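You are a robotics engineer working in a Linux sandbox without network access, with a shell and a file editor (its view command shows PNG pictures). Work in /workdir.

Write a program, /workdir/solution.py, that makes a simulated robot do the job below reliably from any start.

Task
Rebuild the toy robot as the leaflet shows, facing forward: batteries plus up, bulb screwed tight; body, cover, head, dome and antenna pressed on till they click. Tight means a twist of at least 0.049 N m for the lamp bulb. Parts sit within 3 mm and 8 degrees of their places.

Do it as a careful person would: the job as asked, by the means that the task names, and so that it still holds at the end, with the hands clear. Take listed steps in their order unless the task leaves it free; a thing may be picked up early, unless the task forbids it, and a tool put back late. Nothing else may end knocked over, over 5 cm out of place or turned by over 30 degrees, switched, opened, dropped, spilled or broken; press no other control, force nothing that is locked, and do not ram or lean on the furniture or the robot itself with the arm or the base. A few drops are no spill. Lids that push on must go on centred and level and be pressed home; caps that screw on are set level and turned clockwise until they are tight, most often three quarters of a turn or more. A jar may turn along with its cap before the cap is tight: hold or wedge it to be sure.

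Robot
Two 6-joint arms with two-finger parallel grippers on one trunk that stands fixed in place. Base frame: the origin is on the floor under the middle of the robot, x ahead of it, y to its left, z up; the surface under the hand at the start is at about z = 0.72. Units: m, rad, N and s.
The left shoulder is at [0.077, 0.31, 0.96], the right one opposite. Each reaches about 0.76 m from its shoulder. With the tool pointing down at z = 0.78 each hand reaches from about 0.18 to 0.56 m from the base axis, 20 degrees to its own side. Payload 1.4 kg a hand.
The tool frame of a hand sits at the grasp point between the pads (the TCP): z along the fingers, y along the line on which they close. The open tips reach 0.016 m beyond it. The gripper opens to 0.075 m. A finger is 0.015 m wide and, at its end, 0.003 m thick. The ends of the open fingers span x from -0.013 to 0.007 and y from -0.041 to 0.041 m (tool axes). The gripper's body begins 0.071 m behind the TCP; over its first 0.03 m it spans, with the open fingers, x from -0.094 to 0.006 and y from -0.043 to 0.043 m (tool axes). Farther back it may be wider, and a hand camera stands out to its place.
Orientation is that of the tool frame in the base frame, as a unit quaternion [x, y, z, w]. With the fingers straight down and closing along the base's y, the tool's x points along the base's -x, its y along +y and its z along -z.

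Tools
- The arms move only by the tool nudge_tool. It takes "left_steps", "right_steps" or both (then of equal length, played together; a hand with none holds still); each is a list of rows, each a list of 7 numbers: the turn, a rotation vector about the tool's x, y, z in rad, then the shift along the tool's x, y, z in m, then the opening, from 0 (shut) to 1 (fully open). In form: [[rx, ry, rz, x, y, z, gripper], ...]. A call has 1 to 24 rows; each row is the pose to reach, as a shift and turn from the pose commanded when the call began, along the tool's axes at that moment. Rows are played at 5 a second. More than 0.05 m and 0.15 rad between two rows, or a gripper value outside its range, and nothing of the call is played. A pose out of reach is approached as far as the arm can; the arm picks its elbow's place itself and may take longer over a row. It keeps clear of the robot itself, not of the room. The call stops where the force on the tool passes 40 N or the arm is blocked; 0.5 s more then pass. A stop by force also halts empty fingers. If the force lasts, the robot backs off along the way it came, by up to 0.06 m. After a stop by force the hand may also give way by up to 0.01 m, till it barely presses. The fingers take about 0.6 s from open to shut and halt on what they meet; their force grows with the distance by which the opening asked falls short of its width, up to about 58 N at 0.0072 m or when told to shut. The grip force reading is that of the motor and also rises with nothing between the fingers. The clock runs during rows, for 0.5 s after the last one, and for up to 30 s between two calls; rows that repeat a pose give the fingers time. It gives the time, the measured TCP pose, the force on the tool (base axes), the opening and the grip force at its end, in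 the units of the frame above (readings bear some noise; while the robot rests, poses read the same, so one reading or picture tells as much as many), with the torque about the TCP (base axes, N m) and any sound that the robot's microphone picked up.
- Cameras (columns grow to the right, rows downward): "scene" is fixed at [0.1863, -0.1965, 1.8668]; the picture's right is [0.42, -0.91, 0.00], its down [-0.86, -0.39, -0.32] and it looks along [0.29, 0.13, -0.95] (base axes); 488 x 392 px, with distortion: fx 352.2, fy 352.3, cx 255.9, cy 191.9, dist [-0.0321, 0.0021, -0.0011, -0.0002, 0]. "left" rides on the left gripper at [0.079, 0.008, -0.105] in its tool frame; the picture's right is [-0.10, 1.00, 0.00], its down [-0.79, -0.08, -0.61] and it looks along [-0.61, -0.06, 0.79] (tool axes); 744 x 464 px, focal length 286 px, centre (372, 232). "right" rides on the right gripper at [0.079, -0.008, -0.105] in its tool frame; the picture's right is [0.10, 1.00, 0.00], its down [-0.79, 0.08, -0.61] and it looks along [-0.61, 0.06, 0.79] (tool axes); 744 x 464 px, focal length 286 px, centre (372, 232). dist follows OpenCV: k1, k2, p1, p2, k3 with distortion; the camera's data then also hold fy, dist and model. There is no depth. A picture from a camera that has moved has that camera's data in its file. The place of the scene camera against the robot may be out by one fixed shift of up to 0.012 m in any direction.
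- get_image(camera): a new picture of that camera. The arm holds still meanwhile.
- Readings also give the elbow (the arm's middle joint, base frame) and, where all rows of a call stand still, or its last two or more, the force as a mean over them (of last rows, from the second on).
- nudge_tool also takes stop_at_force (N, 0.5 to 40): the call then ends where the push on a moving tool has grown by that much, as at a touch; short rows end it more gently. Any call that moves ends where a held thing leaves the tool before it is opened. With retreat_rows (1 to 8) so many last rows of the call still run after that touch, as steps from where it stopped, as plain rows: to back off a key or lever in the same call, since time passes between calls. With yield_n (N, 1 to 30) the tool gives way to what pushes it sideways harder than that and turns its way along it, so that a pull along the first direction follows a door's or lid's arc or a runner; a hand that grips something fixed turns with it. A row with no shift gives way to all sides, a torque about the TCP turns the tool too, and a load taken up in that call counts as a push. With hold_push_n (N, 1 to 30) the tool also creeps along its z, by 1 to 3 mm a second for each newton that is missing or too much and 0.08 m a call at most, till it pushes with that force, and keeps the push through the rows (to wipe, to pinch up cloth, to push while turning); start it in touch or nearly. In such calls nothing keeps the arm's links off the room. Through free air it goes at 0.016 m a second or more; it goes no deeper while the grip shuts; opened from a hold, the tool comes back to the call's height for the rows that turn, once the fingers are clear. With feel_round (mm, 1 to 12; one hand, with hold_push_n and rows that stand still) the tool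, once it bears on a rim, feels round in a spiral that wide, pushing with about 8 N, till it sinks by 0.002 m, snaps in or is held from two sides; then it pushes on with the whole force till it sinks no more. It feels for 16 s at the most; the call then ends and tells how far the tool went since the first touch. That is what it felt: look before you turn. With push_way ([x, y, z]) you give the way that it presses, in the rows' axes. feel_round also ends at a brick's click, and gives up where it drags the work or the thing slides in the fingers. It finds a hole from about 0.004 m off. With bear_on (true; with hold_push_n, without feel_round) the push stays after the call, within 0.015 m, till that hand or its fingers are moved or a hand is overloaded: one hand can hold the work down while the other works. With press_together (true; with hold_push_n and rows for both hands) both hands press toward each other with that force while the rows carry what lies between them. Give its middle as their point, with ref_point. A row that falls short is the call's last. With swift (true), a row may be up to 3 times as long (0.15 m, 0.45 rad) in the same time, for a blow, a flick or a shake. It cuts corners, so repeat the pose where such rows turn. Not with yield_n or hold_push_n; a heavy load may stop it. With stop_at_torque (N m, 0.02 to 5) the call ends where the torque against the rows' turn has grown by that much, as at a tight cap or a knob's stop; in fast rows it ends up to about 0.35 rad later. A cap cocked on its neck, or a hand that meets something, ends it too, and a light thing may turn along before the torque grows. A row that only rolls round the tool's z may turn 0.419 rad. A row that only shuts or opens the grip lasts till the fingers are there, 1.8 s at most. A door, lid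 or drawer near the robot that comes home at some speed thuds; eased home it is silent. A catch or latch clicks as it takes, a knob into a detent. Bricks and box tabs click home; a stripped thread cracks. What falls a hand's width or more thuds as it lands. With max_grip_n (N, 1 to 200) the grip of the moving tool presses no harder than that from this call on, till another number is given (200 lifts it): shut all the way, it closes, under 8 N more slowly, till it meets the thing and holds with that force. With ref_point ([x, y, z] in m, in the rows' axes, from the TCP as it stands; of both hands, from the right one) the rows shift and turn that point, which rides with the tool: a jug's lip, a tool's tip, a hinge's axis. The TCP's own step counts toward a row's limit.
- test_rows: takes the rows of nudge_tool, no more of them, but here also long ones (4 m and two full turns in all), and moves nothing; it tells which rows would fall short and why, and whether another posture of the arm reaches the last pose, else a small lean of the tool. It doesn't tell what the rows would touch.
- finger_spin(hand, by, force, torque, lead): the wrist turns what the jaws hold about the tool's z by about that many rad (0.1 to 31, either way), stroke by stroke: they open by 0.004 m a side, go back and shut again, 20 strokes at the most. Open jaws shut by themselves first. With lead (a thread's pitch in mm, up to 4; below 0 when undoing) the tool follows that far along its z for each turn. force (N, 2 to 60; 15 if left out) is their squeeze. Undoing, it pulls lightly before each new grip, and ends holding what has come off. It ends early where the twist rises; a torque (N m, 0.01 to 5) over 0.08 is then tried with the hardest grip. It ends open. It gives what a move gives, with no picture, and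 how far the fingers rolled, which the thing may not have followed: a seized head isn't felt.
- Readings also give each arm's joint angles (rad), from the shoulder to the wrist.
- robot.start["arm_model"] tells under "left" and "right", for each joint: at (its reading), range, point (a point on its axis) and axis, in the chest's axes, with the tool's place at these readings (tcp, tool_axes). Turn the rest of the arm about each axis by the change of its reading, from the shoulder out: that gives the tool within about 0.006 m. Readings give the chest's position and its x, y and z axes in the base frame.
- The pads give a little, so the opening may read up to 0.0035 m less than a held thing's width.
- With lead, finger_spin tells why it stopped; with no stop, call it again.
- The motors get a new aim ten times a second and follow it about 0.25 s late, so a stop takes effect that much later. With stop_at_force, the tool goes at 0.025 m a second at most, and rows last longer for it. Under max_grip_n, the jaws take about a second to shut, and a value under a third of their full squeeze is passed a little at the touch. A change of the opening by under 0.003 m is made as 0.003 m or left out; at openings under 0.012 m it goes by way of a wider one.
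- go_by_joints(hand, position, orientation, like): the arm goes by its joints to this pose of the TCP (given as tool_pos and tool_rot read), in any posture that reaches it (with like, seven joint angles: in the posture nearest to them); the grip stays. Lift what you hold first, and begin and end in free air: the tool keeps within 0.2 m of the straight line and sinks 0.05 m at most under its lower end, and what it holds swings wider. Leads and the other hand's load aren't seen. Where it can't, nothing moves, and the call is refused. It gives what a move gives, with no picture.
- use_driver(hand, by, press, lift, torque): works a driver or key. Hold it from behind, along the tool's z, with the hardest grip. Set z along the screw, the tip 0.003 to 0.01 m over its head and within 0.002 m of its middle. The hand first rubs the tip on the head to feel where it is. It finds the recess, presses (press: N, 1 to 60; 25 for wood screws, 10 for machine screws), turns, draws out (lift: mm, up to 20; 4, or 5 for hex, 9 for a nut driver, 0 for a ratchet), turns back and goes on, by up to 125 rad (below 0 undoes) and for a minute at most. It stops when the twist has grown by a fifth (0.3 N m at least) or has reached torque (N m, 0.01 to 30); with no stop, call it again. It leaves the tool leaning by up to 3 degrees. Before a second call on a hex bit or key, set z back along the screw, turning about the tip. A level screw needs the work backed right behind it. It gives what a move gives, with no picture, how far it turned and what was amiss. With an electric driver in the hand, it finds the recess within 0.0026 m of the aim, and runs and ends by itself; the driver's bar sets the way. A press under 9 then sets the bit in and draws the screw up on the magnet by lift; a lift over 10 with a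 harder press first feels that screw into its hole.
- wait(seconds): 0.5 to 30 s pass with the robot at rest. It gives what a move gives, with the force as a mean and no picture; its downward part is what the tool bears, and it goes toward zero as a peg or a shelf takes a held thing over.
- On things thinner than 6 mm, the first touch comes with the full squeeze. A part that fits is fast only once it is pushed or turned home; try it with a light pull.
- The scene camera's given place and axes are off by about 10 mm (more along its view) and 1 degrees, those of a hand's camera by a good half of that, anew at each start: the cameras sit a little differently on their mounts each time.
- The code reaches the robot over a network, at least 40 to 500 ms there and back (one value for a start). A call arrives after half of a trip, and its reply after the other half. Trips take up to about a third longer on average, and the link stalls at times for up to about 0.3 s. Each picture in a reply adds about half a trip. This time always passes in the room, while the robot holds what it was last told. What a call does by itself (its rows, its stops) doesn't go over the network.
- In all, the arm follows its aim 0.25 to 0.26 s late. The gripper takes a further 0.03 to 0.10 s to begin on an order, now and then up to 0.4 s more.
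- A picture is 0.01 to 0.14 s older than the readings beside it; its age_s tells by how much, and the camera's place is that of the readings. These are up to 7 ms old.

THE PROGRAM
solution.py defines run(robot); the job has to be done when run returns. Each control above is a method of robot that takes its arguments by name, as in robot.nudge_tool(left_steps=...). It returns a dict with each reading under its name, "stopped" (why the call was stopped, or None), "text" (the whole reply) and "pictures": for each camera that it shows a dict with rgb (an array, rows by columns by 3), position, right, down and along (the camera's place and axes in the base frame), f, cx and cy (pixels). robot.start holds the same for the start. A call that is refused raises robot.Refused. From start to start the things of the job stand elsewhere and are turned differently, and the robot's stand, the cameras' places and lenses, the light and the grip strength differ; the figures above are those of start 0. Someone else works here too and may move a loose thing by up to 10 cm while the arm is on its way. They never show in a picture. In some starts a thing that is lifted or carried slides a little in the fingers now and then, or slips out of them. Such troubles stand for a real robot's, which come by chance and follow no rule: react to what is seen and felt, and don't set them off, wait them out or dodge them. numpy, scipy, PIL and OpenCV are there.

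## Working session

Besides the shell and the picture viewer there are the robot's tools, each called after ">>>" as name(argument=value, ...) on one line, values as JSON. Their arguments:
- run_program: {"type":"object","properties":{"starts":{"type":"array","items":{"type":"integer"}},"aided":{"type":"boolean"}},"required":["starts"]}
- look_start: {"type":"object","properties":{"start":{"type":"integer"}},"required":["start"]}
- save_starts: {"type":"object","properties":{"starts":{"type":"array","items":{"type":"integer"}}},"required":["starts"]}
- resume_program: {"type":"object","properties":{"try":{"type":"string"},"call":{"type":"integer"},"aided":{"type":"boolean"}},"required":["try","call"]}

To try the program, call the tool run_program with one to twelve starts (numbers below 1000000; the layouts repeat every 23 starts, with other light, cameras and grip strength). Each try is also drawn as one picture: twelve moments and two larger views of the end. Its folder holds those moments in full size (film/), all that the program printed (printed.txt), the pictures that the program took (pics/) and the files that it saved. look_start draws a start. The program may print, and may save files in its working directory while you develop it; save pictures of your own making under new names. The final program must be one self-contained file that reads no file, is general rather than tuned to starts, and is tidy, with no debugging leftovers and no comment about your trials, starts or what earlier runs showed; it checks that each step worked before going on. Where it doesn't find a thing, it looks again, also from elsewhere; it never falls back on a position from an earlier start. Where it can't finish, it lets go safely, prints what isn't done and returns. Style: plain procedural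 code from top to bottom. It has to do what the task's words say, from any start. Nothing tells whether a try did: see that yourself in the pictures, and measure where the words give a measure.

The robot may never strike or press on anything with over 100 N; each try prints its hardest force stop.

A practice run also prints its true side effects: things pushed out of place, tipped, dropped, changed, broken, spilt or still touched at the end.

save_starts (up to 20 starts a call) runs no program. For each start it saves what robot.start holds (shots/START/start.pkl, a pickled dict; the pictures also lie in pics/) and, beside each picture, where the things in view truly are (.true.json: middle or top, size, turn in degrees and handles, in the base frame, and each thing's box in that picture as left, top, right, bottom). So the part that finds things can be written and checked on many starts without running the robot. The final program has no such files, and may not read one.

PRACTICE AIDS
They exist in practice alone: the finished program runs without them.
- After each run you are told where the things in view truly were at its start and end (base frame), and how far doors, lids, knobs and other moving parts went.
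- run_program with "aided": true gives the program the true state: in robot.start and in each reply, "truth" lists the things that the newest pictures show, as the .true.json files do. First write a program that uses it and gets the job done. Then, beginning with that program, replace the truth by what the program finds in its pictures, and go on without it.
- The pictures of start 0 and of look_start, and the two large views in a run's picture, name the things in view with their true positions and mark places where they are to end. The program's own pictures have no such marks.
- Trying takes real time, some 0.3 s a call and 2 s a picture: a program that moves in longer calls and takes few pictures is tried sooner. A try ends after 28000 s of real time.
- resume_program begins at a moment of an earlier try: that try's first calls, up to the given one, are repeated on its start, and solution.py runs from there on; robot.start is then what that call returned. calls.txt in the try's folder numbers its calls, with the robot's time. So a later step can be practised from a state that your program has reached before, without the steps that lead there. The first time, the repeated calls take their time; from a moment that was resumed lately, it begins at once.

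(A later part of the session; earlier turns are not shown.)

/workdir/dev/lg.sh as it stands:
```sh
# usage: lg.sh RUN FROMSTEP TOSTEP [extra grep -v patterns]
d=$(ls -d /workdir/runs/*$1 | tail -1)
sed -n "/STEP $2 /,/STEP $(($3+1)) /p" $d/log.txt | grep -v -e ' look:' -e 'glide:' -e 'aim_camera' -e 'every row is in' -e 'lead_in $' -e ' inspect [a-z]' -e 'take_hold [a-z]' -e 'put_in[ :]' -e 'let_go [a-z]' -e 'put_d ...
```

```bash
cd /workdir; cat src/h_plan.py
```

```text
# ---------------------------------------------------------------- Choosing grips, and stops on the table to change them

Z = 2
WORK = shift([0.32, -0.04, TABLE]) @ turn(2, -135 * DEG)  # where both hands reach the toy
STEPS = [  # the leaflet: a kind of part, what it goes on, its place there (mm) and its turn (degrees)
    ('base', 'room', (0, 0, 0), 0), ('leg', 'base', (20, 0, 30), 0), ('leg', 'base', (-20, 0, 30), 0), ('body', 'base', (0, 0, 80), 0),
    ('battery', 'body', (18, 5.3, 32.5), 0), ('battery', 'body', (-18, 5.3, 32.5), 0), ('panel', 'body', (0, -20.6, 22.5), 0),
    ('cover', 'body', (0, 0, 70), 0), ('arm', 'cover', (51.1, 0, -44), 0), ('arm', 'cover', (-51.1, 0, -44), 180),
    ('head', 'cover', (0, 0, 20), 0), ('bulb', 'head', (0, 0, 32), 0), ('dome', 'head', (0, 0, 40), 0), ('antenna', 'dome', (0, 0, 31), 0)]
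HEADINGS = {STEPS[9]: -165 * DEG, STEPS[10]: -90 * DEG}  # the toy is turned to bring its far shoulder in reach, and then to face the robot
ENTRY = dict(base=0, leg=64, body=14, battery=37.5, panel=47.5, cover=5, arm=16, head=10, bulb=8, dome=3, antenna=8)  # mm over the seat: first touch
IN = dict(leg=61.5, body=11.5, battery=35.2, panel=45.2, cover=3.4, arm=13.9, head=8.8, bulb=5.8, dome=2.4, antenna=6.2)  # and: its foot is in
LET_GO = dict(leg=(0, 12, 24, 36), battery=(0, 8, 16), panel=(0, 8, 16))  # mm over the seat, for parts that slide home by themselves
CLICKS = ('body', 'cover', 'head', 'dome', 'antenna')
PRESSED_HELD = ('cover', 'head', 'antenna')  # the others are let go and then pressed on top
GRIPS = dict(  # the axis along which the jaws close, the width, a cost, and points for the pads' middle (mm)
    base=[(X, 48, 0, [(0, 0, 76)]), (X, 8, 0.7, [(20, 0, 76), (-20, 0, 76)]), (Y, 8, 1.5, [(20, 0, 76), (-20, 0, 76)])],
    leg=[(X, 26, 0, [(0, 0, 25), (0, 0, 37)]), (Y, 30, 0, [(0, 0, 25), (0, 0, 37)]), (Z, 50, 0.5, [(0, 0, 25)])],
    body=[(Y, 52.6, 0, [(x, 0, z) for x in (-30, 30) for z in (35, 52)]), (Z, 70, 0.5, [(0, 8, 35)]),
          (Z, 70, 0.8, [(x, 16, 35) for x in (-19, 0, 19)])],
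    battery=[(X, 14.2, 0, [(0, 0, 38)]), (X, 14.2, 0.2, [(0, 0, 26)])],
    panel=[(Y, 4, 0, [(0, 0, 52)]), (X, 49.6, 0.6, [(0, 0, 50), (0, 0, 32)]), (X, 49.6, 2, [(0, -3, 46), (0, 3, 46)])],
    cover=[(Y, 52.4, 0, [(0, 0, 12)]), (X, 12, 0.6, [(0, 0, 25)]), (Y, 12, 0.6, [(0, 0, 25)]), (Y, 24, 2, [(-51, 0, 12), (51, 0, 12)])],
    arm=[(Y, 18, 0, [(9, 0, 70), (21, 0, 70)]), (X, 40, 0.4, [(11, 0, 70)]), (Y, 15, 0.6, [(22.3, 0, 50)])],
    head=[(Y, 44, 0, [(0, 0, 22)]), (X, 56, 0.5, [(0, 0, 21.7)])],
    bulb=[(X, 14.6, 0, [(0, 0, 18)]), (Z, 29, 1, [(0, 0, 14.5)])],
    dome=[(X, 39.6, 0, [(0, 0, 14)]), (X, 13.6, 0.3, [(0, 0, 35)])],
    antenna=[(X, 11.6, 0, [(0, 0, 13.5)]), (X, 3.6, 1, [(0, 0, 28)]), (Z, 48, 2, [(0, 0, 24)])],
    rack=[(X, 22, 0, [(x, 65, z) for x in (-75, 30) for z in (60, 75)])])
PADS = [(-1, 2, 0), (-1, 9, 0.2), (-1, 11.5, 0.5), (3, 12, 0.8), (-4.5, 12, 0.8)]  # where that point lies on the pads (x, z), and a cost
SLIM = ('leg', 'battery', 'panel', 'cover', 'arm', 'bulb', 'antenna')  # kinds that may be held at the very tips
RESTS = dict(  # the ways in which a kind may be put down
    base=[UP], leg=[UP, (X, 90), (Y, 90)], body=WAYS['body'], battery=WAYS['battery'], panel=[(X, 90), (X, -90)], cover=WAYS['cover'],
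    arm=[(X, 90), (X, -90)], head=WAYS['head'], bulb=[(X, 90)], dome=[UP, (X, 90)], antenna=[(X, 90)])
SPOTS = [(0.33, 0.13), (0.33, -0.21), (0.33, 0.21), (0.32, -0.33), (0.41, 0.2), (0.40, -0.27), (0.33, -0.44), (0.41, 0.08), (0.48, -0.07),
         (0.3, 0.17), (0.3, -0.26), (0.3, 0.24), (0.3, -0.39), (0.48, -0.02), (0.3, -0.5)]
LIFT, PICK = 0.03, 2.5


def seat_of(step):
    """A step's place in the frame of what it goes on."""
    kind, _, place, angle = step
    return WORK if kind == 'base' else shift(np.multiply(place, MM)) @ turn(2, angle * DEG)


def hover_of(kind, share=1.0):
    """Where a part waits, in the frame of its seat, with this share of the usual room."""
    return shift([0.008 * share * (kind == 'arm'), 0, ENTRY[kind] * MM + share * dict(dome=0.03, base=0.02, cover=0.02).get(kind, 0.012)])


def symmetries(kind):
    """The turns that leave a thing the same."""
    if kind == 'leg':
        return np.array([rise(0.025) @ turn(0, a) @ turn(2, b) @ rise(-0.025) for a in (0, np.pi) for b in (0, np.pi)])
    return turn(2, np.arange(0, 360, 15 if kind in ROUND else 360) * DEG)


def opening_for(width):
    return min(width + 7 * MM, 75 * MM)


@functools.cache
def grips_of(kind):
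    """The poses of the tool on a thing, in its frame, and their widths and costs."""
    grips = []
    for axis, width, cost, points in GRIPS[kind]:
        closing = [turn(2, -np.pi / 2), np.eye(4), turn(0, np.pi / 2)][axis]
        for point, flip, (x, z, more) in itertools.product(points, (0, np.pi), PADS[:5 if kind in SLIM else 2]):
            tools = shift(np.multiply(point, MM)) @ closing @ turn(1, np.arange(48) * 7.5 * DEG) @ turn(2, flip) @ shift([-x * MM, 0, -z * MM])
            gaps = [gap_to(model_of(kind), np.eye(4), placed(tools @ rise(-back), gripper_balls(round(opening))))
                    for back, opening in zip((0, 0.012, 0.025, 0.04), [width + 3] + [opening_for(width * MM) / MM] * 3)]
            grips += [(T, width * MM, cost + more) for T in tools[np.min(gaps, 0) > 0.3 * MM]]
    return [np.array(column) for column in zip(*grips)]


def costs_at(name, places, grips, widths, moves):
    """For each place (a set of equal poses of the thing), hand and grip: the cost of holding it there, and the best of the poses.

    The hand must be free to draw back, and to make the given moves in the room's frame.
    """
    cost = np.full(places.shape[:2] + (2, len(grips)), np.inf, np.float32)
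    backs, held = back_of(kind_of(name), grips), frames[name]['on'] in SIDE
    least_room, least_gap = (0.02, -1.5 * MM) if held else (0.05, 1 * MM)
    for k, poses in enumerate(places):
        tools = poses[:, None] @ grips
        lean = np.arccos(np.clip(-tools[..., 2, 2], -1, 1))
        low = (tools[..., 2, :] @ np.array([[0.088, 0, -0.116, 1], [-0.084, 0, -0.06, 1]]).T - [0.025, 0.009]).min(-1) < TABLE
        index = np.argwhere(~low & (lean < 96 * DEG))
        tools, lean = tools[tuple(index.T)], lean[tuple(index.T)]
        for h, hand in enumerate(SIDE):
            some = np.flatnonzero(leeway(backward(hand, tools)) > -0.02)
            stages = np.stack([tools[some], tools[some] @ rise(-backs[index[some, 1]])] + [move @ tools[some] for move in moves], 1)
            q = joints_for(hand, stages)
            room = (leeway(q) + [0, 0.1 if held else 0.035, *[0.035] * len(moves)]).min(1)
            shunned = sum((travel_of(q[:, 0], failed) < 0.07 for other, failed in now['failed'] if other == hand), np.zeros(len(q)))
            for width in np.unique(widths[index[some[room > least_room], 1]]):
                few = np.flatnonzero((room > least_room) & (widths[index[some, 1]] == width))
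                balls = gripper_balls(round(opening_for(width) / MM))
                gap = gap_to_room(np.concatenate([placed(stages[few, 0], balls), arm_balls(hand, q[few, 0])], 1), [name])
                few, gap = few[gap > least_gap], gap[gap > least_gap]
                if len(few):
                    later = np.concatenate([placed(stages[few, 1:], balls[::2]), arm_balls(hand, q[few, 1:])], 2)
                    gap = np.minimum(gap, gap_to_room(later, [name]).min(1) - 1 * MM)
                    pose_index, grip_index = index[some[few]].T
                    cost[k, pose_index, h, grip_index] = np.where(gap > least_gap, 2 * (gap < 1 * MM), np.inf) + 0.6 * (lean[some[few]] / (45 * DEG)) ** 2 \
                        + 1.5 * ramp(gap, 7 * MM, 1 * MM) ** 2 + ramp(room[few], 0.25, 0.05) ** 2 + shunned[few] ** 2
    return cost.min(1), cost.argmin(1)


def rests_for(name, most):
    """Sets of equal poses in which a thing could be put down on the free part of the table."""
    kind, places, reach = kind_of(name), [], np.hypot(*np.ptp(shape(name)['corners'], axis=0)[[0, 2]]) / 2
    balls = np.array([[(x, y, TABLE + 0.008, reach)] for x, y in SPOTS])
    about = [(other, where(other)) for other in known() if other != name] + [('base', WORK), ('shop', now.get('shop', rise(2.0)))]
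    gaps = np.min([gap_to(shape(other), T, balls) for other, T in about], 0)
    for k, way in itertools.product(np.argsort(-gaps, kind='stable')[:min(most, np.sum(gaps > 0.01))], RESTS[kind]):
        equal = symmetries(kind) if way == UP or kind not in ROUND else np.array([np.eye(4)] * 23 + [turn(2, np.pi)])
        places += [shift([*SPOTS[k], TABLE]) @ heading @ lying(kind, way) @ equal for heading in headings(kind, way, 22.5)]
    return np.array(places)


def carried(name):
    """A thing and, if it is a foam, all that lies on it."""
    return [other for other in riding('room') if other == name or (name in FOAMS and np.all(
        np.abs(apply(inv(where(name)), middle_of(other))[:2]) < [0.1, 0.095]))]


def grip_cost(name, onward=0, others=(), move=np.eye(4)):
    """How hard a thing is to take and bring on as it lies, or would be if it or others were moved so."""
    (grips, widths, extra), before = grips_of(kind_of(name)), beliefs()
    for other in others:
        frames[other]['pose'] = move @ frames[other]['pose']
    cost = costs_at(name, (where(name) @ symmetries(kind_of(name)))[None], grips, widths, [rise(LIFT)])[0] + extra + onward
    go_back_to(*before)
    return cost.min()


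def easiest(name, grips, width, moves, extra=0):
    """The cost, the hand and the grip, of those given, that suit a thing best where it stands."""
    cost = costs_at(name, where(name)[None, None], grips, np.full(len(grips), width), moves)[0][0] + extra
    h, g = np.unravel_index(cost.argmin(), cost.shape)
    return cost[h, g], list(SIDE)[h], grips[g]


def slide_of(name, point, way, length):
    """The move that a thing on the table makes when it is pushed at a point."""
    move, middle, gyration = np.eye(4), middle_of(name), 0.52 * shape(name)['radius']
    for _ in range(8):
        arm = move[:3, :3] @ (point - middle) * [1, 1, 0]
        pace = (gyration ** 2 * way + arm * (arm @ way)) / (gyration ** 2 + arm @ arm) * length / 8
        move = shift(apply(move, middle) + pace) @ turn(2, np.cross(arm, pace)[2] / gyration ** 2) @ shift(-apply(move, middle)) @ move
    return move


def handles_of(name):
    """Where a thing can be pushed with shut fingers or pulled by a post: the point, the way, how far, poses for the tool, and the grip's width."""
    corners = apply(where(name), shape(name)['corners'])
    height = TABLE + 0.007 if name in FOAMS else max(TABLE + 0.007, 0.6 * corners[:, 2].min() + 0.4 * corners[:, 2].max())
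    ring = np.c_[cv2.boxPoints(cv2.minAreaRect(np.float32(corners[:, :2] / MM))) * MM, np.full(4, height)]
    tools = turn(2, np.arange(12) * 30 * DEG)[:, None, None] @ turn(1, np.pi - np.array([0, 20, 35, 48, 60]) * DEG)[:, None] \
        @ turn(2, np.arange(4) * 90 * DEG) @ shift(-TIPS_END)
    shares, lengths = ([0.35, 0.5, 0.65], [0.022]) if name in FOAMS else ([0.14, 0.5, 0.86], [0.02, 0.04])
    for (a, b), share, length in itertools.product(zip(ring, np.roll(ring, 1, 0)), shares, lengths):
        point, way = a + share * (b - a), unit(ring.mean(0) - (a + b) / 2)
        starts = inv(where(name)) @ shift(point - 0.012 * way) @ tools.reshape(-1, 4, 4)
        yield point, way, length, starts[gap_to(shape(name), np.eye(4), placed(starts, gripper_balls(0))) > 4 * MM], -7 * MM
    for x, angle in itertools.product((-0.075, 0.03), (-50, 0, 50)) if name == 'rack' else []:
        grips, widths, _ = grips_of(name)
        yield apply(where(name), np.array([x, 0.065, 0.07])), -turn(2, angle * DEG)[:3, 0], 0.035, grips[grips[:, 0, 3] * x > 0], widths[0]


def shoves_of(name):
    """The shoves that a thing on the table allows. Other loose parts may be pushed along, at a cost."""
    balls, raised = placed(where(name), thing_balls(name)), apply(where(name), shape(name)['corners'])[:, 2].min() > TABLE + 0.008
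    neighbours = [other for other in known() if other not in carried(name) and not (other in FOAMS and raised)]
    for point, way, length, grips, width in [] if is_sunk(name) else handles_of(name):
        move = slide_of(name, point, way, length)
        met = [other for other in neighbours
               if gap_to(shape(other), where(other), placed(move, balls)) < min(gap_to(shape(other), where(other), balls), 0.004) - 0.003]
        strays = np.linalg.norm(apply(move, middle_of(name)) - frames[name].get('origin', middle_of(name))) > 0.037
        if len(grips) and not any(other in FOAMS or 'step' in frames[other] for other in met) and not (name in FOAMS and strays):
            cost, hand, grip = easiest(name, grips, width, [shift(way * (length + 0.008))])
            travel = length + max(gap_to(shape(name), np.eye(4), placed(grip, gripper_balls(0))), 0)
            if cost < np.inf:
                yield dict(cost=0.4 * cost + 4 * len(met), hand=hand, grip=grip, width=width, way=way, travel=travel, move=move)


def hardship(name, other, move):
    """A rough cost for a thing that still cannot be gripped when it or another has moved: it is better near a shoulder, and in the open."""
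    T = move @ where(name) if name in carried(other) else where(name)
    far = min(np.linalg.norm(apply(T, shape(name)['middle']) - shoulder(hand)) for hand in SIDE)
    return 30 * far - 100 * gap_to_room(placed(rise(0.02) @ (T if other == name else inv(move) @ T), thing_balls(name)), [name])


def way_out(name, step):
    """The best way to a thing that is hard to grip: another part to set aside, or a thing and a shove for it. None if nothing helps."""
    near = [other for other in riding('room') if other != name and 'step' not in frames[other]
            and np.linalg.norm(middle_of(other) - middle_of(name)) < 0.13 + shape(other)['radius']]
    cost_if = functools.partial(grip_cost, name, onward_costs(name, step, *grips_of(kind_of(name)), np.inf)[0])
    ways = [(cost_if() - 0.5, None)]
    for other in near:
        gone = cost_if([other], rise(1.0))
        if other in FOAMS and (gone < ways[0][0] - 0.5 or name in carried(other)):
            ways += [(min(cost_if(carried(other), shove['move']), gone + 20 + hardship(name, other, shove['move'])) + shove['cost'], (other, shove))
                     for shove in shoves_of(other)]
        elif gone < ways[0][0] - 0.5 and RESTS[kind_of(other)]:
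            ways += [(gone + 0.4 * grip_cost(other), (other, None))]
    ways += [(min(cost_if([name], shove['move']), 20 + hardship(name, name, shove['move'])) + shove['cost'] + 1, (name, shove)) for shove in shoves_of(name)]
    return min(ways, key=lambda way: way[0])[1]


def onward_costs(name, step, grips, widths, extra, start):
    """For each hand and grip: the cost of the rest of the way, the pose in which to leave the thing next, and whether that is over its seat."""
    kind, direct, targets = kind_of(name), np.full((2, len(grips)), np.inf), np.zeros((2, len(grips), 4, 4))
    for height in np.multiply(LET_GO.get(kind, [0]), MM) if step else []:
        seat = where(step[1]) @ seat_of(step)
        places = seat @ rise(height) @ symmetries(kind)
        hover = seat @ hover_of(kind, 0.45 if frames[name]['on'] in SIDE else 1) @ rise(-height) @ inv(seat)
        cost, best = (a[0] for a in costs_at(name, places[None], grips, widths, [hover]))
        cost = cost + 20 * height + 1.2 * (kind in PRESSED_HELD) * ((places[best] @ grips)[..., 2, 2] > -np.cos(32 * DEG))
        targets[cost < direct], direct = places[best][cost < direct], np.minimum(cost, direct)
    value, places = direct, rests_for(name, 5) if (start + direct).min() > PICK + 2 else []
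    if len(places):
        cost, best = costs_at(name, places, grips, widths, [rise(LIFT)])
        onward = np.zeros(len(places))
        for _ in range(4 if step else 0):
            onward = PICK + (cost + extra + value).min((1, 2))
            value = np.minimum(value, (cost + onward[:, None, None]).min(0))
        via = cost + onward[:, None, None]
        value, stop = np.minimum(direct, via.min(0)), via.argmin(0)
        targets[value < direct] = places[stop, np.take_along_axis(best, stop[None], 0)[0]][value < direct]
    return value, targets, value == direct


def plan(name, step):
    """The next move toward a step's seat (with no step: out of the way), or None if there is none.

    It gives the cost, the hand, the grip and its width, and the pose in which to leave the thing: either on the table or over its seat.
    """
    kind, holder = kind_of(name), frames[name]['on']
    grips, widths, extra = grips_of(kind)
    if holder in SIDE:
        grips, widths, extra = np.r_[grips, [inv(frames[name]['pose'])]], np.r_[widths, frames[name]['width']], np.r_[extra, np.inf]
        start, turned = np.full((2, len(grips)), np.inf), np.zeros((2, len(grips)), int)
        start[list(SIDE).index(holder), -1] = 0
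    else:
        start, turned = (a[0] for a in costs_at(name, (where(name) @ symmetries(kind))[None], grips, widths, [rise(LIFT)]))
        start = start + extra
    if start.min() == np.inf:
        return None
    value, targets, last = onward_costs(name, step, grips, widths, extra, start)
    h, g = np.unravel_index(np.argmin(start + value), start.shape)
    if start[h, g] + value[h, g] < np.inf:
        return dict(cost=start[h, g] + value[h, g], hand=list(SIDE)[h], grip=grips[g], width=widths[g], turn=symmetries(kind)[turned[h, g]],
                    target=targets[h, g], last=last[h, g])
```

```bash
cd /workdir; cat src/i_skills.py
```

```text
# ---------------------------------------------------------------- Picking up and putting down

SQUEEZE = dict(base=45, body=40, cover=40, head=40, bulb=15, dome=20)  # N; 25 for the rest
PRESSED = 0.045  # how far below its place a hand is aimed when it presses hardest


def hands_for(point):
    """The hands in the order in which they suit for a look at a place."""
    return sorted(SIDE, key=lambda hand: bool(riding(hand)) - SIDE[hand] * point[1])


def look_at(points, distance, tilt, across=None):
    """Looks at a place with the hand that can, and gives that hand."""
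    for hand in hands_for(points.mean(0)):
        with contextlib.suppress(RuntimeError):
            aim_camera(hand, points, distance, tilt, across)
            look(hand)
            return hand
    raise RuntimeError('no camera has a view of the place')


def doubt_of(name, frame='room'):
    """How far (m) a thing's outer points may be from where they are thought to be."""
    A = adjoint(shift(-shape(name)['middle'])) @ relative(frame, name)[1]
    variance = np.diag(A @ now['P'] @ A.T)
    return np.sqrt(variance[3:].sum() + variance[:2 if kind_of(name) in ROUND else 3].sum() * shape(name)['radius'] ** 2)


def landmarks(name):
    return apply(where(name), shape(name)['middle'] + 1.1 * (thing_balls(name)[:60:4, :3] - shape(name)['middle']))


def line_of_sight(hand, point):
    return (point - where(hand + ' camera')[:3, 3]) * [1, 1, 0]


def inspect(name):
    """Looks at a loose thing from close by, and from other sides if that leaves a doubt. Tells whether it was there."""
    across = None
    for _ in range(3):
        hand = look_at(landmarks(name), 0.125 + shape(name)['radius'], 40, across)
        if trust_in(name) < 0.55:
            return False
        if not frames[name].get('rivals') and doubt_of(name, hand) < 2.5 * MM and trust_in(name) > 0.7:
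            break
        across = line_of_sight(hand, middle_of(name))
    return True


def widest_opening(name, tool, width):
    """As wide an opening as there is room for round a thing."""
    for opening in np.minimum(width + np.array([18, 12]) * MM, 75 * MM):
        balls = placed(np.array([tool, tool @ rise(-0.015)]), gripper_balls(round(opening / MM)))
        balls[..., 2] = np.maximum(balls[..., 2], TABLE + 0.006 + balls[..., 3])
        if gap_to_room(balls, [name]).min() > 2.5 * MM:
            return opening
    return opening_for(width)


def watch(hand, name):
    """Looks at a thing that the hand is about to touch, and at its neighbours. It must be where it was."""
    before = where(name)
    near = [other for other in known() if other != name and np.linalg.norm(middle_of(other) - middle_of(name)) < 0.13]
    if look(hand, [name] + near)[name] and frames[name]['misses'] and 'step' not in frames[name]:
        raise RuntimeError(f'the {kind_of(name)} is not where it was')
    moved = np.linalg.norm(apply(before, shape(name)['corners']) - apply(where(name), shape(name)['corners']), axis=1).max()
    if moved > 0.012 + 0.05 * shape(name)['radius']:
        raise RuntimeError(f'the {kind_of(name)} has moved')


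def surround(name, hand, grip, width):
    """Gets the open jaws round a thing. Where they have little room, they try a little to either side too."""
    kind, opening = kind_of(name), widest_opening(name, where(name) @ grip, width)
    claim(hand, where(name) @ grip, rise(-PRESSED * ('step' in frames[name] and kind != 'bulb')) @ where(name) @ grip)
    go(hand, joints_for(hand, where(name) @ grip @ rise(-back_of(kind, grip))), opening)
    watch(hand, name)
    slack, depth = (opening - width) / 2 / MM, depth_of(kind, grip)
    for aside in (0, 1.3, -1.3)[:3 if slack < 5 else 1]:
        before = grip @ shift([0, aside * MM, -depth - 0.003])
        bring(hand, where(name) @ before, TIPS, 3, 0.45 * slack, 2)
        if slack < 5:
            watch(hand, name)
            bring(hand, where(name) @ before, TIPS, 2.5, 0.3 * slack, 3)
            bring(hand, where(name) @ before @ rise(min(depth, 0.005)), TIPS, 2.5, 0.45 * slack, 2)
        glide(hand, where(name) @ grip, 0.004)
        if np.linalg.norm(miss_of(hand, where(name) @ grip, TIPS)[3:]) < 0.007:
            return bring(hand, where(name) @ grip, TIPS, 4, [2, 2, 1.2 if kind in SLIM else 2.5], 2)
        glide(hand, where(name) @ grip @ rise(-depth - 0.012), 0.005)
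        touch(name, 3)
        watch(hand, name)
    raise RuntimeError(f'the fingers did not get round the {kind}')


def touch(name, amount):
    """A thing, or the toy that it is on, may have moved by about so many mm and degrees."""
    mover, moved = might_move(name)
    loosen(mover, moved * (amount / 5) ** 2)


def take_hold(name, hand, grip, width):
    """Shuts the jaws on a thing."""
    surround(name, hand, grip, width)
    opening = arms[hand]['opening']
    set_jaws(hand, 0, max_grip_n=SQUEEZE.get(kind_of(name), 25))
    if not -min(4.5 * MM, 0.75 * width) < arms[hand]['width'] - width < 2.5 * MM:
        set_jaws(hand, opening)
        frames[name]['resting'] = False
        disturb(name, 15, 6)
        raise RuntimeError(f'the jaws did not shut squarely on the {kind_of(name)}')
    disturb(name, 3, 1.5)
    move_onto(hand, name)
    frames[name].update(width=arms[hand]['width'], resting=False, fumbles=0)
    assume(hand, name, inv(grip), apply(grip, TIPS), [1, 1e3, 1.5], [1e3, 0.3, 1e3])


def has_slipped(name):
    return arms[frames[name]['on']]['width'] < max(frames[name]['width'] - 3.5 * MM, 0.4 * frames[name]['width'])


def sight_held(name, views, doubted=False):
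    """Measures how a thing sits in the jaws. It must be there, and about as it was."""
    kind, before = kind_of(name), frames[name]['pose']
    if has_slipped(name):
        raise RuntimeError(f'the {kind} has slipped from the jaws')
    score = sight_part(name, views, doubted)
    if frames[name]['misses']:
        frames[name]['pose'] = before
        raise RuntimeError(f'the {kind} cannot be made out in the jaws')
    change = untwist(shift(-TIPS) @ frames[name]['pose'] @ inv(before) @ shift(TIPS))
    if np.linalg.norm(change[:3]) > 22 * DEG or np.linalg.norm(change[3:]) > 0.012:
        raise RuntimeError(f'the {kind} sits another way in the jaws')
    return score


def check_hold(name):
    """Looks at a held thing afresh, for it may have slid."""
    hand = frames[name]['on']
    loosen(name, play_in_jaws(name, 2, 1.3))
    return sight_held(name, {hand: take_view(hand)})


def pick(name, move):
    hand = move['hand']
    frames[name]['fumbles'] += 1
    relabel(name, move['turn'])
    frames[name]['rivals'] = [(inv(move['turn']) @ S @ move['turn'], lag) for S, lag in frames[name].get('rivals') or []]
    take_hold(name, hand, move['grip'], move['width'])
    frames[name]['taken'] = where(hand)
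    above = rise(max(LIFT, frames[name].pop('lift', 0))) @ where(hand)
    glide(hand, above, 0.005)
    if miss_of(hand, above, TIPS)[5] > 0.007:
        dip(hand, TIPS, -miss_of(hand, above, TIPS)[5])
    check_hold(name)


def let_go(name, parent='room'):
    """Opens the jaws and draws the hand back."""
    hand = frames[name]['on']
    move_onto(parent, name)
    open_up(hand, name, frames[name]['width'])


def open_up(hand, name, width):
    relax(hand)
    set_jaws(hand, min(widest_opening(name, where(hand), width + 1 * MM), width + 13 * MM))
    disturb(name, 3, 1.5)
    draw_back(hand, back_of(kind_of(name), inv(where(name)) @ where(hand)))


def draw_back(hand, back=0.035):
    """Takes the hand back along its fingers, or as near to that as it can go."""
    tool = where(hand)
    for T in (tool @ rise(-back), rise(0.4 * back) @ tool @ rise(-0.6 * back), rise(back) @ tool):
        if leeway(joints_for(hand, T)) > 0:
            return glide(hand, T, 0.006)


def put_down(name, target):
    hand = frames[name]['on']
    claim(hand, target @ inv(frames[name]['pose']))
    go(hand, joints_for(hand, rise(0.022) @ target @ inv(frames[name]['pose'])))
    check_hold(name)
    glide(hand, rise(-0.002) @ target @ inv(frames[name]['pose']), 0.004)
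    let_go(name)
    look(hand)


def put_back(name):
    """Lets a held thing go where it was taken."""
    hand, tool = frames[name]['on'], frames[name]['taken']
    claim(hand, tool)
    go(hand, joints_for(hand, rise(LIFT) @ tool))
    bring(hand, rise(0.018) @ tool, TIPS, 2, 0.7, 3)
    glide(hand, tool, 0.003)
    let_go(name)
    disturb(name, 8, 5)
    look(hand)


def shove(name, hand, grip, width, way, travel, move, **_):
    """Pushes a thing along the table with the shut fingers, or pulls it in a grip."""
    if width > 0:
        surround(name, hand, grip, width)
        set_jaws(hand, 0, max_grip_n=25)
    else:
        claim(hand, where(name) @ grip, shift(way * travel) @ where(name) @ grip)
        go(hand, joints_for(hand, where(name) @ grip @ rise(-back_of(kind_of(name), grip))), 0)
        watch(hand, name)
        bring(hand, where(name) @ grip, TIPS_END, 4, 1.8, 2)
    start, middle = where(name) @ grip, middle_of(name)
    push_along(hand, shift(way * (travel + 2 * MM)) @ start, way)
    share = np.clip(miss_of(hand, start, TIPS_END)[3:] @ -way / travel, 0, 1)
    move = shift(middle) @ twist(share * untwist(shift(-middle) @ move @ shift(middle))) @ shift(-middle)
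    frames[name].setdefault('origin', middle)
    for other in carried(name):
        frames[other].update(pose=move @ frames[other]['pose'], resting=False, fumbles=0)
        disturb(other, [2, 2, 7], [7, 7, 2])
    if width > 0:
        set_jaws(hand, width + 0.018)
    else:
        glide(hand, shift(-0.008 * way) @ where(hand), 0.005)
    draw_back(hand, 0.05)
    look(hand)
    inspect(name)


# ---------------------------------------------------------------- Putting parts in and making them fast

TIGHT = 0.07  # N m; well over the twist that makes the bulb tight
ASIDES = [[(0, 0)] * 3, [(0, 0), (0.7, 0), (-0.7, 0), (0, 0.7), (0, -0.7)], [(0, 0), (1, 1), (-1, -1), (1, -1), (-1, 1)]]  # mm


def foot_of(kind):
    """The point of a part that meets its seat first."""
    return np.array([0, 0, 0.064 - ENTRY['arm'] * MM if kind == 'arm' else 0])


def off_seat(name, step):
    """The turn (rad) and the shift of its foot (m) by which a part is off its seat, in the seat's axes."""
    T, foot = inv(seat_of(step)) @ relative(step[1], name)[0], foot_of(step[0])
    tilt = np.r_[np.cross([0, 0, 1], T[:3, 2])[:2], 0] if step[0] in ROUND and T[2, 2] > 0 else untwist(T)[:3]
    return np.r_[tilt, apply(T, foot) - foot]


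def look_at_toy(name, step, doubted=False):
    """Both cameras look at the toy and a part for it, first the one that did not bring the part. Gives how well the part showed."""
    views = {hand: take_view(hand) for hand in (OTHER[now['worker']], now['worker'])}
    touch('base', 0.25)
    scores = [(other, sight(view, hand, other)) for hand, view in views.items() for other in known() if frames[other].get('home')]
    seen = [score for other, score in scores if score and kind_of(other) in ('base', 'body', 'cover', 'head')]
    if 0 < max(seen, default=0) < 0.45:
        frames['base']['lost'] = True
        raise RuntimeError('the toy is not where it was')
    if frames[name]['on'] not in SIDE:
        return sight_part(name, views, doubted)
    loosen(name, play_in_jaws(name, 0.3, 0.15))
    return sight_held(name, views, doubted)


def watch_from_aside(hand, step, watcher, beside):
    """Aims a camera at the mouth of a seat, across another camera's line of sight and clear of the other arm."""
    mouth = apply(where(step[1]) @ seat_of(step), foot_of(step[0])) + [0, 0, ENTRY[step[0]] * MM]
    ring = mouth + [(x, y, z) for x, y in ((0.012, 0), (-0.012, 0), (0, 0.012), (0, -0.012)) for z in (0.002, 0.014)]
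    if arms[hand]['opening'] > 0.01:
        set_jaws(hand, 0.004)
    aim_camera(hand, ring, 0.14, 60, line_of_sight(watcher, mouth), beside)


def line_up(name, step, height, aside=(0, 0)):
    """Brings a part just over its seat, where a dip of the shoulder will lead it in."""
    hand, kind, off = frames[name]['on'], step[0], off_seat(name, step)
    if np.linalg.norm(off[:3]) > 35 * DEG or np.linalg.norm(off[3:5]) > 0.035:
        raise RuntimeError(f'the {kind} is far from its seat')
    point = apply(frames[name]['pose'], foot_of(kind))
    slant = point_rates(hand, point)[3:, 1]
    over = slant / slant[2] * height + np.array([*aside, ENTRY[kind]]) * MM
    fine, tries = (1.0, 3) if height > 3 * MM else (0.5 if kind in ('leg', 'body', 'head') else 0.3, 4)
    bring(hand, shift(over) @ where(step[1]) @ seat_of(step) @ inv(frames[name]['pose']), point,
          [1.3, 1.3, 6 if kind in ROUND else 0.6 if kind in ('panel', 'cover') else 1.2], [fine, fine, 1.3], tries)


def lead_in(name, step, asides):
    """Gets a part's foot into its seat, trying round about if it lands on the rim. Tells whether it is in."""
    hand, kind, entry = frames[name]['on'], step[0], ENTRY[step[0]] * MM
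    line_up(name, step, 4 * MM)
    look_at_toy(name, step)
    for aside in asides:
        line_up(name, step, 2.2 * MM, aside)
        point = apply(frames[name]['pose'], foot_of(kind))
        dip(hand, point, off_seat(name, step)[5] - entry + min(entry, 5 * MM) + 1 * MM)
        look_at_toy(name, step)
        if entry - 3 * MM < off_seat(name, step)[5] < entry + 1.5 * MM:
            press(hand, point, 3.0 if where(hand)[2, 2] < -0.8 else 2.0, 0.6)
            relax(hand)
            look_at_toy(name, step)
        height = off_seat(name, step)[5]
        if height < IN[kind] * MM or height > entry + 3 * MM:
            return height < entry
        dip(hand, point, height - entry - 2.2 * MM)
    return False


def press_home(hand, point):
    """Presses harder and harder till there is a click."""
    with contextlib.suppress(RuntimeError):
        for force in (6, 11, 15, 18, 21, 24, 27, 30):
            if not now['clicked']:
                press(hand, point, force, 0.5 * (force > 20))
    relax(hand)


def lower_in(name, step, height):
    """Takes a part that has entered down its seat. Tells whether it may be let go."""
    hand, kind = frames[name]['on'], step[0]
    point, upright = apply(frames[name]['pose'], foot_of(kind)), where(hand)[2, 2] < -np.cos(32 * DEG)
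    if kind in PRESSED_HELD and upright:
        press_home(hand, point)
        if not now['clicked']:
            look_at_toy(name, step)
        return now['clicked'] or off_seat(name, step)[5] < IN[kind] * MM
    for _ in range(2):
        glide(hand, where(step[1]) @ seat_of(step) @ rise(height - 1 * MM) @ inv(frames[name]['pose']), 0.003)
        look_at_toy(name, step)
        if off_seat(name, step)[5] < height + (8 if kind in LET_GO else 4.6) * MM:
            break
        press(hand, point, 3.0 if upright else 2.0, 0.6)
        relax(hand)
    return True


def put_in(name, step, target):
    """Puts a held part into its seat while the other camera watches, from another side after each failure."""
    hand, kind, seat = frames[name]['on'], step[0], where(step[1]) @ seat_of(step)
    height = apply(inv(seat) @ target, shape(name)['middle'])[2] - shape(name)['middle'][2]
    relabel(name, inv(target) @ seat @ rise(height))
    frames[name]['rivals'] = [] if kind == 'leg' else frames[name]['rivals']
    hovers = np.array([hover_of(kind, share) for share in (1, 0.8, 0.6, 0.45)])
    hover = hovers[np.argmax(np.minimum(leeway(joints_for(hand, seat @ hovers @ inv(frames[name]['pose']))), 0))]
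    low, high = np.array([seat @ rise(height), seat @ hover]) @ inv(frames[name]['pose'])
    tools = [low, high, low @ rise(-back_of(kind, inv(frames[name]['pose'])))] + [rise(-PRESSED) @ low] * (kind in PRESSED_HELD)
    claim(hand, *tools)
    go(hand, joints_for(hand, high))
    check_hold(name)
    now['clicked'] = False
    for watcher, asides in zip([hand, OTHER[hand], OTHER[hand]], ASIDES):
        watch_from_aside(OTHER[hand], step, watcher, list(joints_for(hand, np.array(tools))))
        loosen(name, play_in_jaws(name, 1.5, 1.5))
        look_at_toy(name, step, True)
        if lead_in(name, step, asides) and lower_in(name, step, height):
            break
        glide(hand, rise(hover[2, 3] - off_seat(name, step)[5]) @ where(hand), 0.004)
        touch(step[1], 1.5)
        disturb(step[1], [0.1, 0.1, 1], [0.4, 0.4, 0.1])
        look_at_toy(name, step)
    else:
        raise RuntimeError(f'the {kind} does not go in')
    frames[name].update(step=step, presses=0, reviews=0)
    let_go(name, step[1])
    if kind in LET_GO:
        enter(name, step[1], seat_of(step), spread(0.7, [0.3, 0.3, 2]))


def press_on_top(name, step):
    """Presses a part home with the tips of the shut fingers."""
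    leans = np.array([0, 7, -7, 14, -14, 22, -22]) * DEG
    top = dict(body=0.07, head=0.04).get(step[0], shape(name)['corners'][:, 2].max())
    grips = rise(top) @ turn(2, np.arange(0, 360, 15) * DEG)[:, None] @ turn(1, np.pi + leans) @ shift(-TIPS_END)
    cost, hand, grip = easiest(name, grips.reshape(-1, 4, 4), -7 * MM, [rise(0.015)], np.tile(5 * np.abs(leans), 24))
    if cost == np.inf:
        raise RuntimeError(f'no hand can get on top of the {step[0]}')
    claim(hand, where(name) @ grip, rise(-PRESSED) @ where(name) @ grip)
    go(hand, joints_for(hand, rise(0.015) @ where(name) @ grip), 0)
    watch(hand, name)
    bring(hand, rise(0.004) @ where(name) @ grip, TIPS_END, 3, [0.9, 0.9, 1.5], 3)
    dip(hand, TIPS_END, 7 * MM)
    press_home(hand, TIPS_END)
    glide(hand, rise(0.025) @ where(hand), 0.005)


def press_by_grip(name, step):
    """Grips a part from above where it stands and presses it home: hard if it has a catch, else lightly."""
    grips, widths, extra = (np.concatenate([column] * len(symmetries(step[0]))) for column in grips_of(step[0]))
    grips = np.repeat(symmetries(step[0]), len(grips_of(step[0])[0]), 0) @ grips
    lean = np.arccos(np.clip(-(where(name) @ grips)[:, 2, 2], -1, 1))
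    choices = [(*easiest(name, grips[some], width, [rise(-max(0, off_seat(name, step)[5]))], extra[some] + 3 * lean[some]), width)
               for width in np.unique(widths[lean < 33 * DEG]) for some in [(lean < 33 * DEG) & (widths == width)]]
    cost, hand, grip, width = min(choices, key=lambda choice: choice[0], default=[np.inf] * 4)
    if cost == np.inf:
        raise RuntimeError(f'no hand can grip the {step[0]} from above')
    surround(name, hand, grip, width)
    set_jaws(hand, 0, max_grip_n=SQUEEZE.get(step[0], 40))
    point = apply(inv(where(hand)) @ where(name), foot_of(step[0]))
    if step[0] in CLICKS:
        press_home(hand, point)
    else:
        press(hand, point, 6, 0.7)
    open_up(hand, name, width)


def askew(heading):
    """The turn (rad) that would give the toy this heading."""
    return untwist(turn(2, heading) @ inv(where('base')))[2]


def turn_toy(angle):
    """Grips the toy by its cover and turns it on the table."""
    middle, (grips, widths, extra) = shift(middle_of('base')), grips_of('cover')
    moves = middle @ turn(2, np.linspace(0, angle, 20)[1:]) @ inv(middle)
    some = (widths == widths.max()) & (grips[:, 2, 2] < -0.85)
    ends = [leeway(joints_for(hand, moves[-1] @ where('cover') @ rise(0.03) @ grips[some])) for hand in SIDE]
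    cost, hand, grip = easiest('cover', grips[some], widths.max(), [], extra[some] + np.where(np.array(ends) > 0.1, 0, np.inf))
    if cost == np.inf:
        raise RuntimeError('no hand can turn the toy')
    claim(hand, *moves[::6] @ where('cover') @ grip)
    surround('cover', hand, grip, widths.max())
    set_jaws(hand, 0, max_grip_n=SQUEEZE['cover'])
    held = inv(where(hand)) @ where('base')
    try:
        follow(hand, joints_for(hand, moves @ where(hand)))
    finally:
        frames['base'].update(pose=where(hand) @ held, resting=False)
        disturb('base', [1, 1, 4], [3, 3, 1.5])
    open_up(hand, 'cover', widths.max())
    make_fast('cover', frames['cover']['step'])
    look(hand)
    inspect('base')


def twist_bulb(hand, name, angle):
    """Turns the bulb in the jaws clockwise. Tells whether its twist ended the stroke."""
    axis = shift(apply(where(hand), apply(inv(where(hand)), middle_of(name)) * [1, 0, 1]))
    turns = [turn(2, -part) @ rise(-min(2 * part, 1) * MM) for part in np.linspace(0, angle, 17)[1:]]
    try:
        follow(hand, joints_for(hand, axis @ np.array(turns) @ inv(axis) @ where(hand)), stop_at_torque=TIGHT)
    except RuntimeError as stop:
        if 'torque' not in str(stop) and 'twist' not in str(stop):
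            raise
        return True
    return False


def screw_tight(name, step):
    """Turns the bulb stroke by stroke, with a grip that slips before it can strip the thread, till it twice resists. Tells whether it did."""
    half, width, leans = 0.9, 14.6 * MM, np.array([0, 6, -6, 12, -12]) * DEG
    rolls = where(name) @ turn(2, np.array([-half, half])) @ inv(where(name))
    grips = rise(0.0195) @ turn(2, np.arange(0, 360, 15) * DEG)[:, None] @ turn(1, np.pi + leans) @ shift([1.5 * MM, 0, -0.011])
    cost, hand, grip = easiest(name, grips.reshape(-1, 4, 4), width, rolls, np.tile(6 * np.abs(leans), 24))
    if cost == np.inf:
        raise RuntimeError('no hand can turn the bulb')
    claim(hand, *(rolls @ where(name) @ grip))
    surround(name, hand, turn(2, half) @ grip, width)
    opening, stops = arms[hand]['opening'], 0
    for stroke in range(20):
        set_jaws(hand, 0, max_grip_n=12 + max(0, stroke - 13))
        if abs(arms[hand]['width'] - width) < 2.5 * MM:
            stops = (stops + 1) * twist_bulb(hand, name, 2 * half)
        set_jaws(hand, opening)
        disturb(name, 0.3, [0.2, 0.2, 0.7])
        if stops > 1:
            break
        reached = untwist(inv(where(name)) @ where(hand) @ inv(grip))[2]
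        follow(hand, joints_for(hand, where(name) @ turn(2, np.linspace(reached, half, 15)[1:]) @ grip))
        look_at_toy(name, step)
        bring(hand, where(name) @ turn(2, half) @ grip, TIPS, 4, [1.2, 1.2, 1.5], 2)
    draw_back(hand)
    return stops > 1
```

```bash
cd /workdir; W=170 bash dev/lg.sh 024_start66 3 3 | grep -e plan -e way_out -e shove -e Trouble -e 'pick' -e truth | head -90
```

```text
[211] plan: None
[211] way_out: body -> tray right w-7 way [-0.01  1.    0.  ] travel 28 cost 0.2
[211] shove tray est [545, 139, 728] y-90 t0 true [555, 140, 728] y-90 t0
[230] shove: est [544, 161, 728] y-88 t0 true [554, 163, 728] y-88 t0
[235] plan: None
[235] way_out: body -> body left w-7 way [ 0.12 -0.99  0.  ] travel 26 cost 0.0
[235] shove body est [666, 99, 757] y-83 t72 true [676, 101, 757] y-84 t72
[250] shove: est [673, 80, 756] y-76 t77 true [683, 81, 756] y-76 t77
[253] plan: None
[253] way_out: body -> body right w-7 way [-0.25  0.97  0.  ] travel 48 cost 0.4
[253] shove body est [673, 80, 756] y-76 t77 true [683, 81, 756] y-76 t77
[274] shove: est [677, 124, 755] y-88 t76 true [688, 125, 754] y-88 t77
[277] plan: None
[277] way_out: body -> body left w-7 way [-0.03  1.    0.  ] travel 45 cost 0.3
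[277] shove body est [677, 124, 755] y-88 t76 true [688, 125, 754] y-88 t77
[298] shove: est [679, 165, 746] y-91 t90 true [690, 165, 746] y-92 t90
[301] plan: None
[301] way_out: body -> body left w-7 way [ 1.   -0.02  0.  ] travel 29 cost 0.3
[301] shove body est [679, 165, 746] y-91 t90 true [690, 165, 746] y-92 t90
[316] shove: est [691, 164, 746] y-78 t90 true [701, 164, 746] y-78 t90
[319] plan: None
[319] way_out: body -> body left w-7 way [0.98 0.21 0.  ] travel 50 cost 0.1
[319] shove body est [691, 164, 746] y-78 t90 true [701, 164, 746] y-78 t90
[338] shove: est [724, 171, 746] y-62 t90 true [734, 171, 746] y-63 t90
[341] plan: None
[341] way_out: body -> body left w-7 way [0.88 0.47 0.  ] travel 50 cost 0.3
[341] shove body est [724, 171, 746] y-62 t90 true [734, 171, 746] y-63 t90
[358] shove: est [756, 185, 746] y-56 t90 true [766, 184, 746] y-56 t90
[361] plan: None
[361] way_out: body -> body left w-7 way [ 0.56 -0.83  0.  ] travel 26 cost 0.3
[361] shove body est [756, 186, 746] y-56 t90 true [766, 184, 746] y-56 t90
[375] shove: est [763, 171, 746] y-68 t90 true [774, 171, 746] y-69 t90
[378] plan: None
[378] way_out: body -> body left w-7 way [ 0.37 -0.93  0.  ] travel 26 cost 0.4
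[378] shove body est [763, 171, 746] y-68 t90 true [774, 171, 746] y-69 t90
[392] shove: est [768, 154, 746] y-83 t90 true [778, 154, 746] y-83 t90
[395] plan: None
[395] way_out: body -> body left w-7 way [ 0.13 -0.99  0.  ] travel 26 cost 0.5
[395] shove body est [768, 154, 746] y-82 t90 true [778, 154, 746] y-83 t90
[410] shove: est [769, 136, 746] y-90 t90 true [779, 136, 746] y-90 t90
[413] plan: None
[413] way_out: body -> body left w-7 way [-0. -1.  0.] travel 26 cost 0.3
[413] shove body est [769, 136, 746] y-90 t90 true [779, 136, 746] y-90 t90
[427] shove: est [771, 118, 746] y-75 t90 true [781, 117, 746] y-75 t90
[430] plan: None
[430] way_out: body -> body left w-7 way [ 0.26 -0.97  0.  ] travel 26 cost 0.3
[430] shove body est [771, 118, 746] y-75 t90 true [781, 117, 746] y-75 t90
[446] shove: est [776, 101, 746] y-59 t90 true [785, 101, 746] y-60 t90
[449] plan: None
[449] way_out: body -> body left w-7 way [0.86 0.51 0.  ] travel 27 cost 0.3
[449] shove body est [776, 101, 746] y-59 t90 true [785, 101, 746] y-60 t90
[463] shove: est [791, 104, 747] y-72 t90 true [800, 103, 746] y-72 t90
[466] plan: None
[466] way_out: body -> body left w-7 way [ 0.31 -0.95  0.  ] travel 26 cost 0.4
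[466] shove body est [791, 104, 747] y-72 t90 true [800, 103, 746] y-72 t90
[480] shove: est [796, 89, 746] y-56 t90 true [806, 88, 746] y-56 t90
[483] plan: None
[483] way_out: body -> body left w-7 way [0.83 0.56 0.  ] travel 27 cost 0.5
[483] shove body est [796, 89, 746] y-56 t90 true [806, 88, 746] y-56 t90
[499] shove: est [807, 91, 746] y-67 t90 true [817, 92, 746] y-67 t90
[502] plan: None
[502] way_out: body -> body left w-7 way [ 0.39 -0.92  0.  ] travel 26 cost 0.4
[502] shove body est [807, 91, 746] y-67 t90 true [817, 92, 746] y-67 t90
[517] shove: est [813, 75, 746] y-52 t90 true [823, 76, 746] y-52 t90
[520] plan: None
[520] way_out: None
[520] PRINT Trouble: the body cannot be gripped as it lies.
[523] plan: None
[523] way_out: None
[523] PRINT Trouble: the body cannot be gripped as it lies.
[526] plan: None
[526] way_out: None
[526] PRINT Trouble: the body cannot be gripped as it lies.
[529] plan: None
[529] way_out: None
[529] PRINT Trouble: the body cannot be gripped as it lies.
[532] plan: None
[532] way_out: None
[532] PRINT Trouble: the body cannot be gripped as it lies.
[535] plan: None
[535] way_out: None
[535] PRINT Trouble: the body cannot be gripped as it lies.
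[538] plan: None
[538] way_out: None
[538] PRINT Trouble: the body cannot be gripped as it lies.
[541] plan: None
[541] way_out: None
[541] PRINT Trouble: the body cannot be gripped as it lies.
[544] plan: None
[544] way_out: None
```

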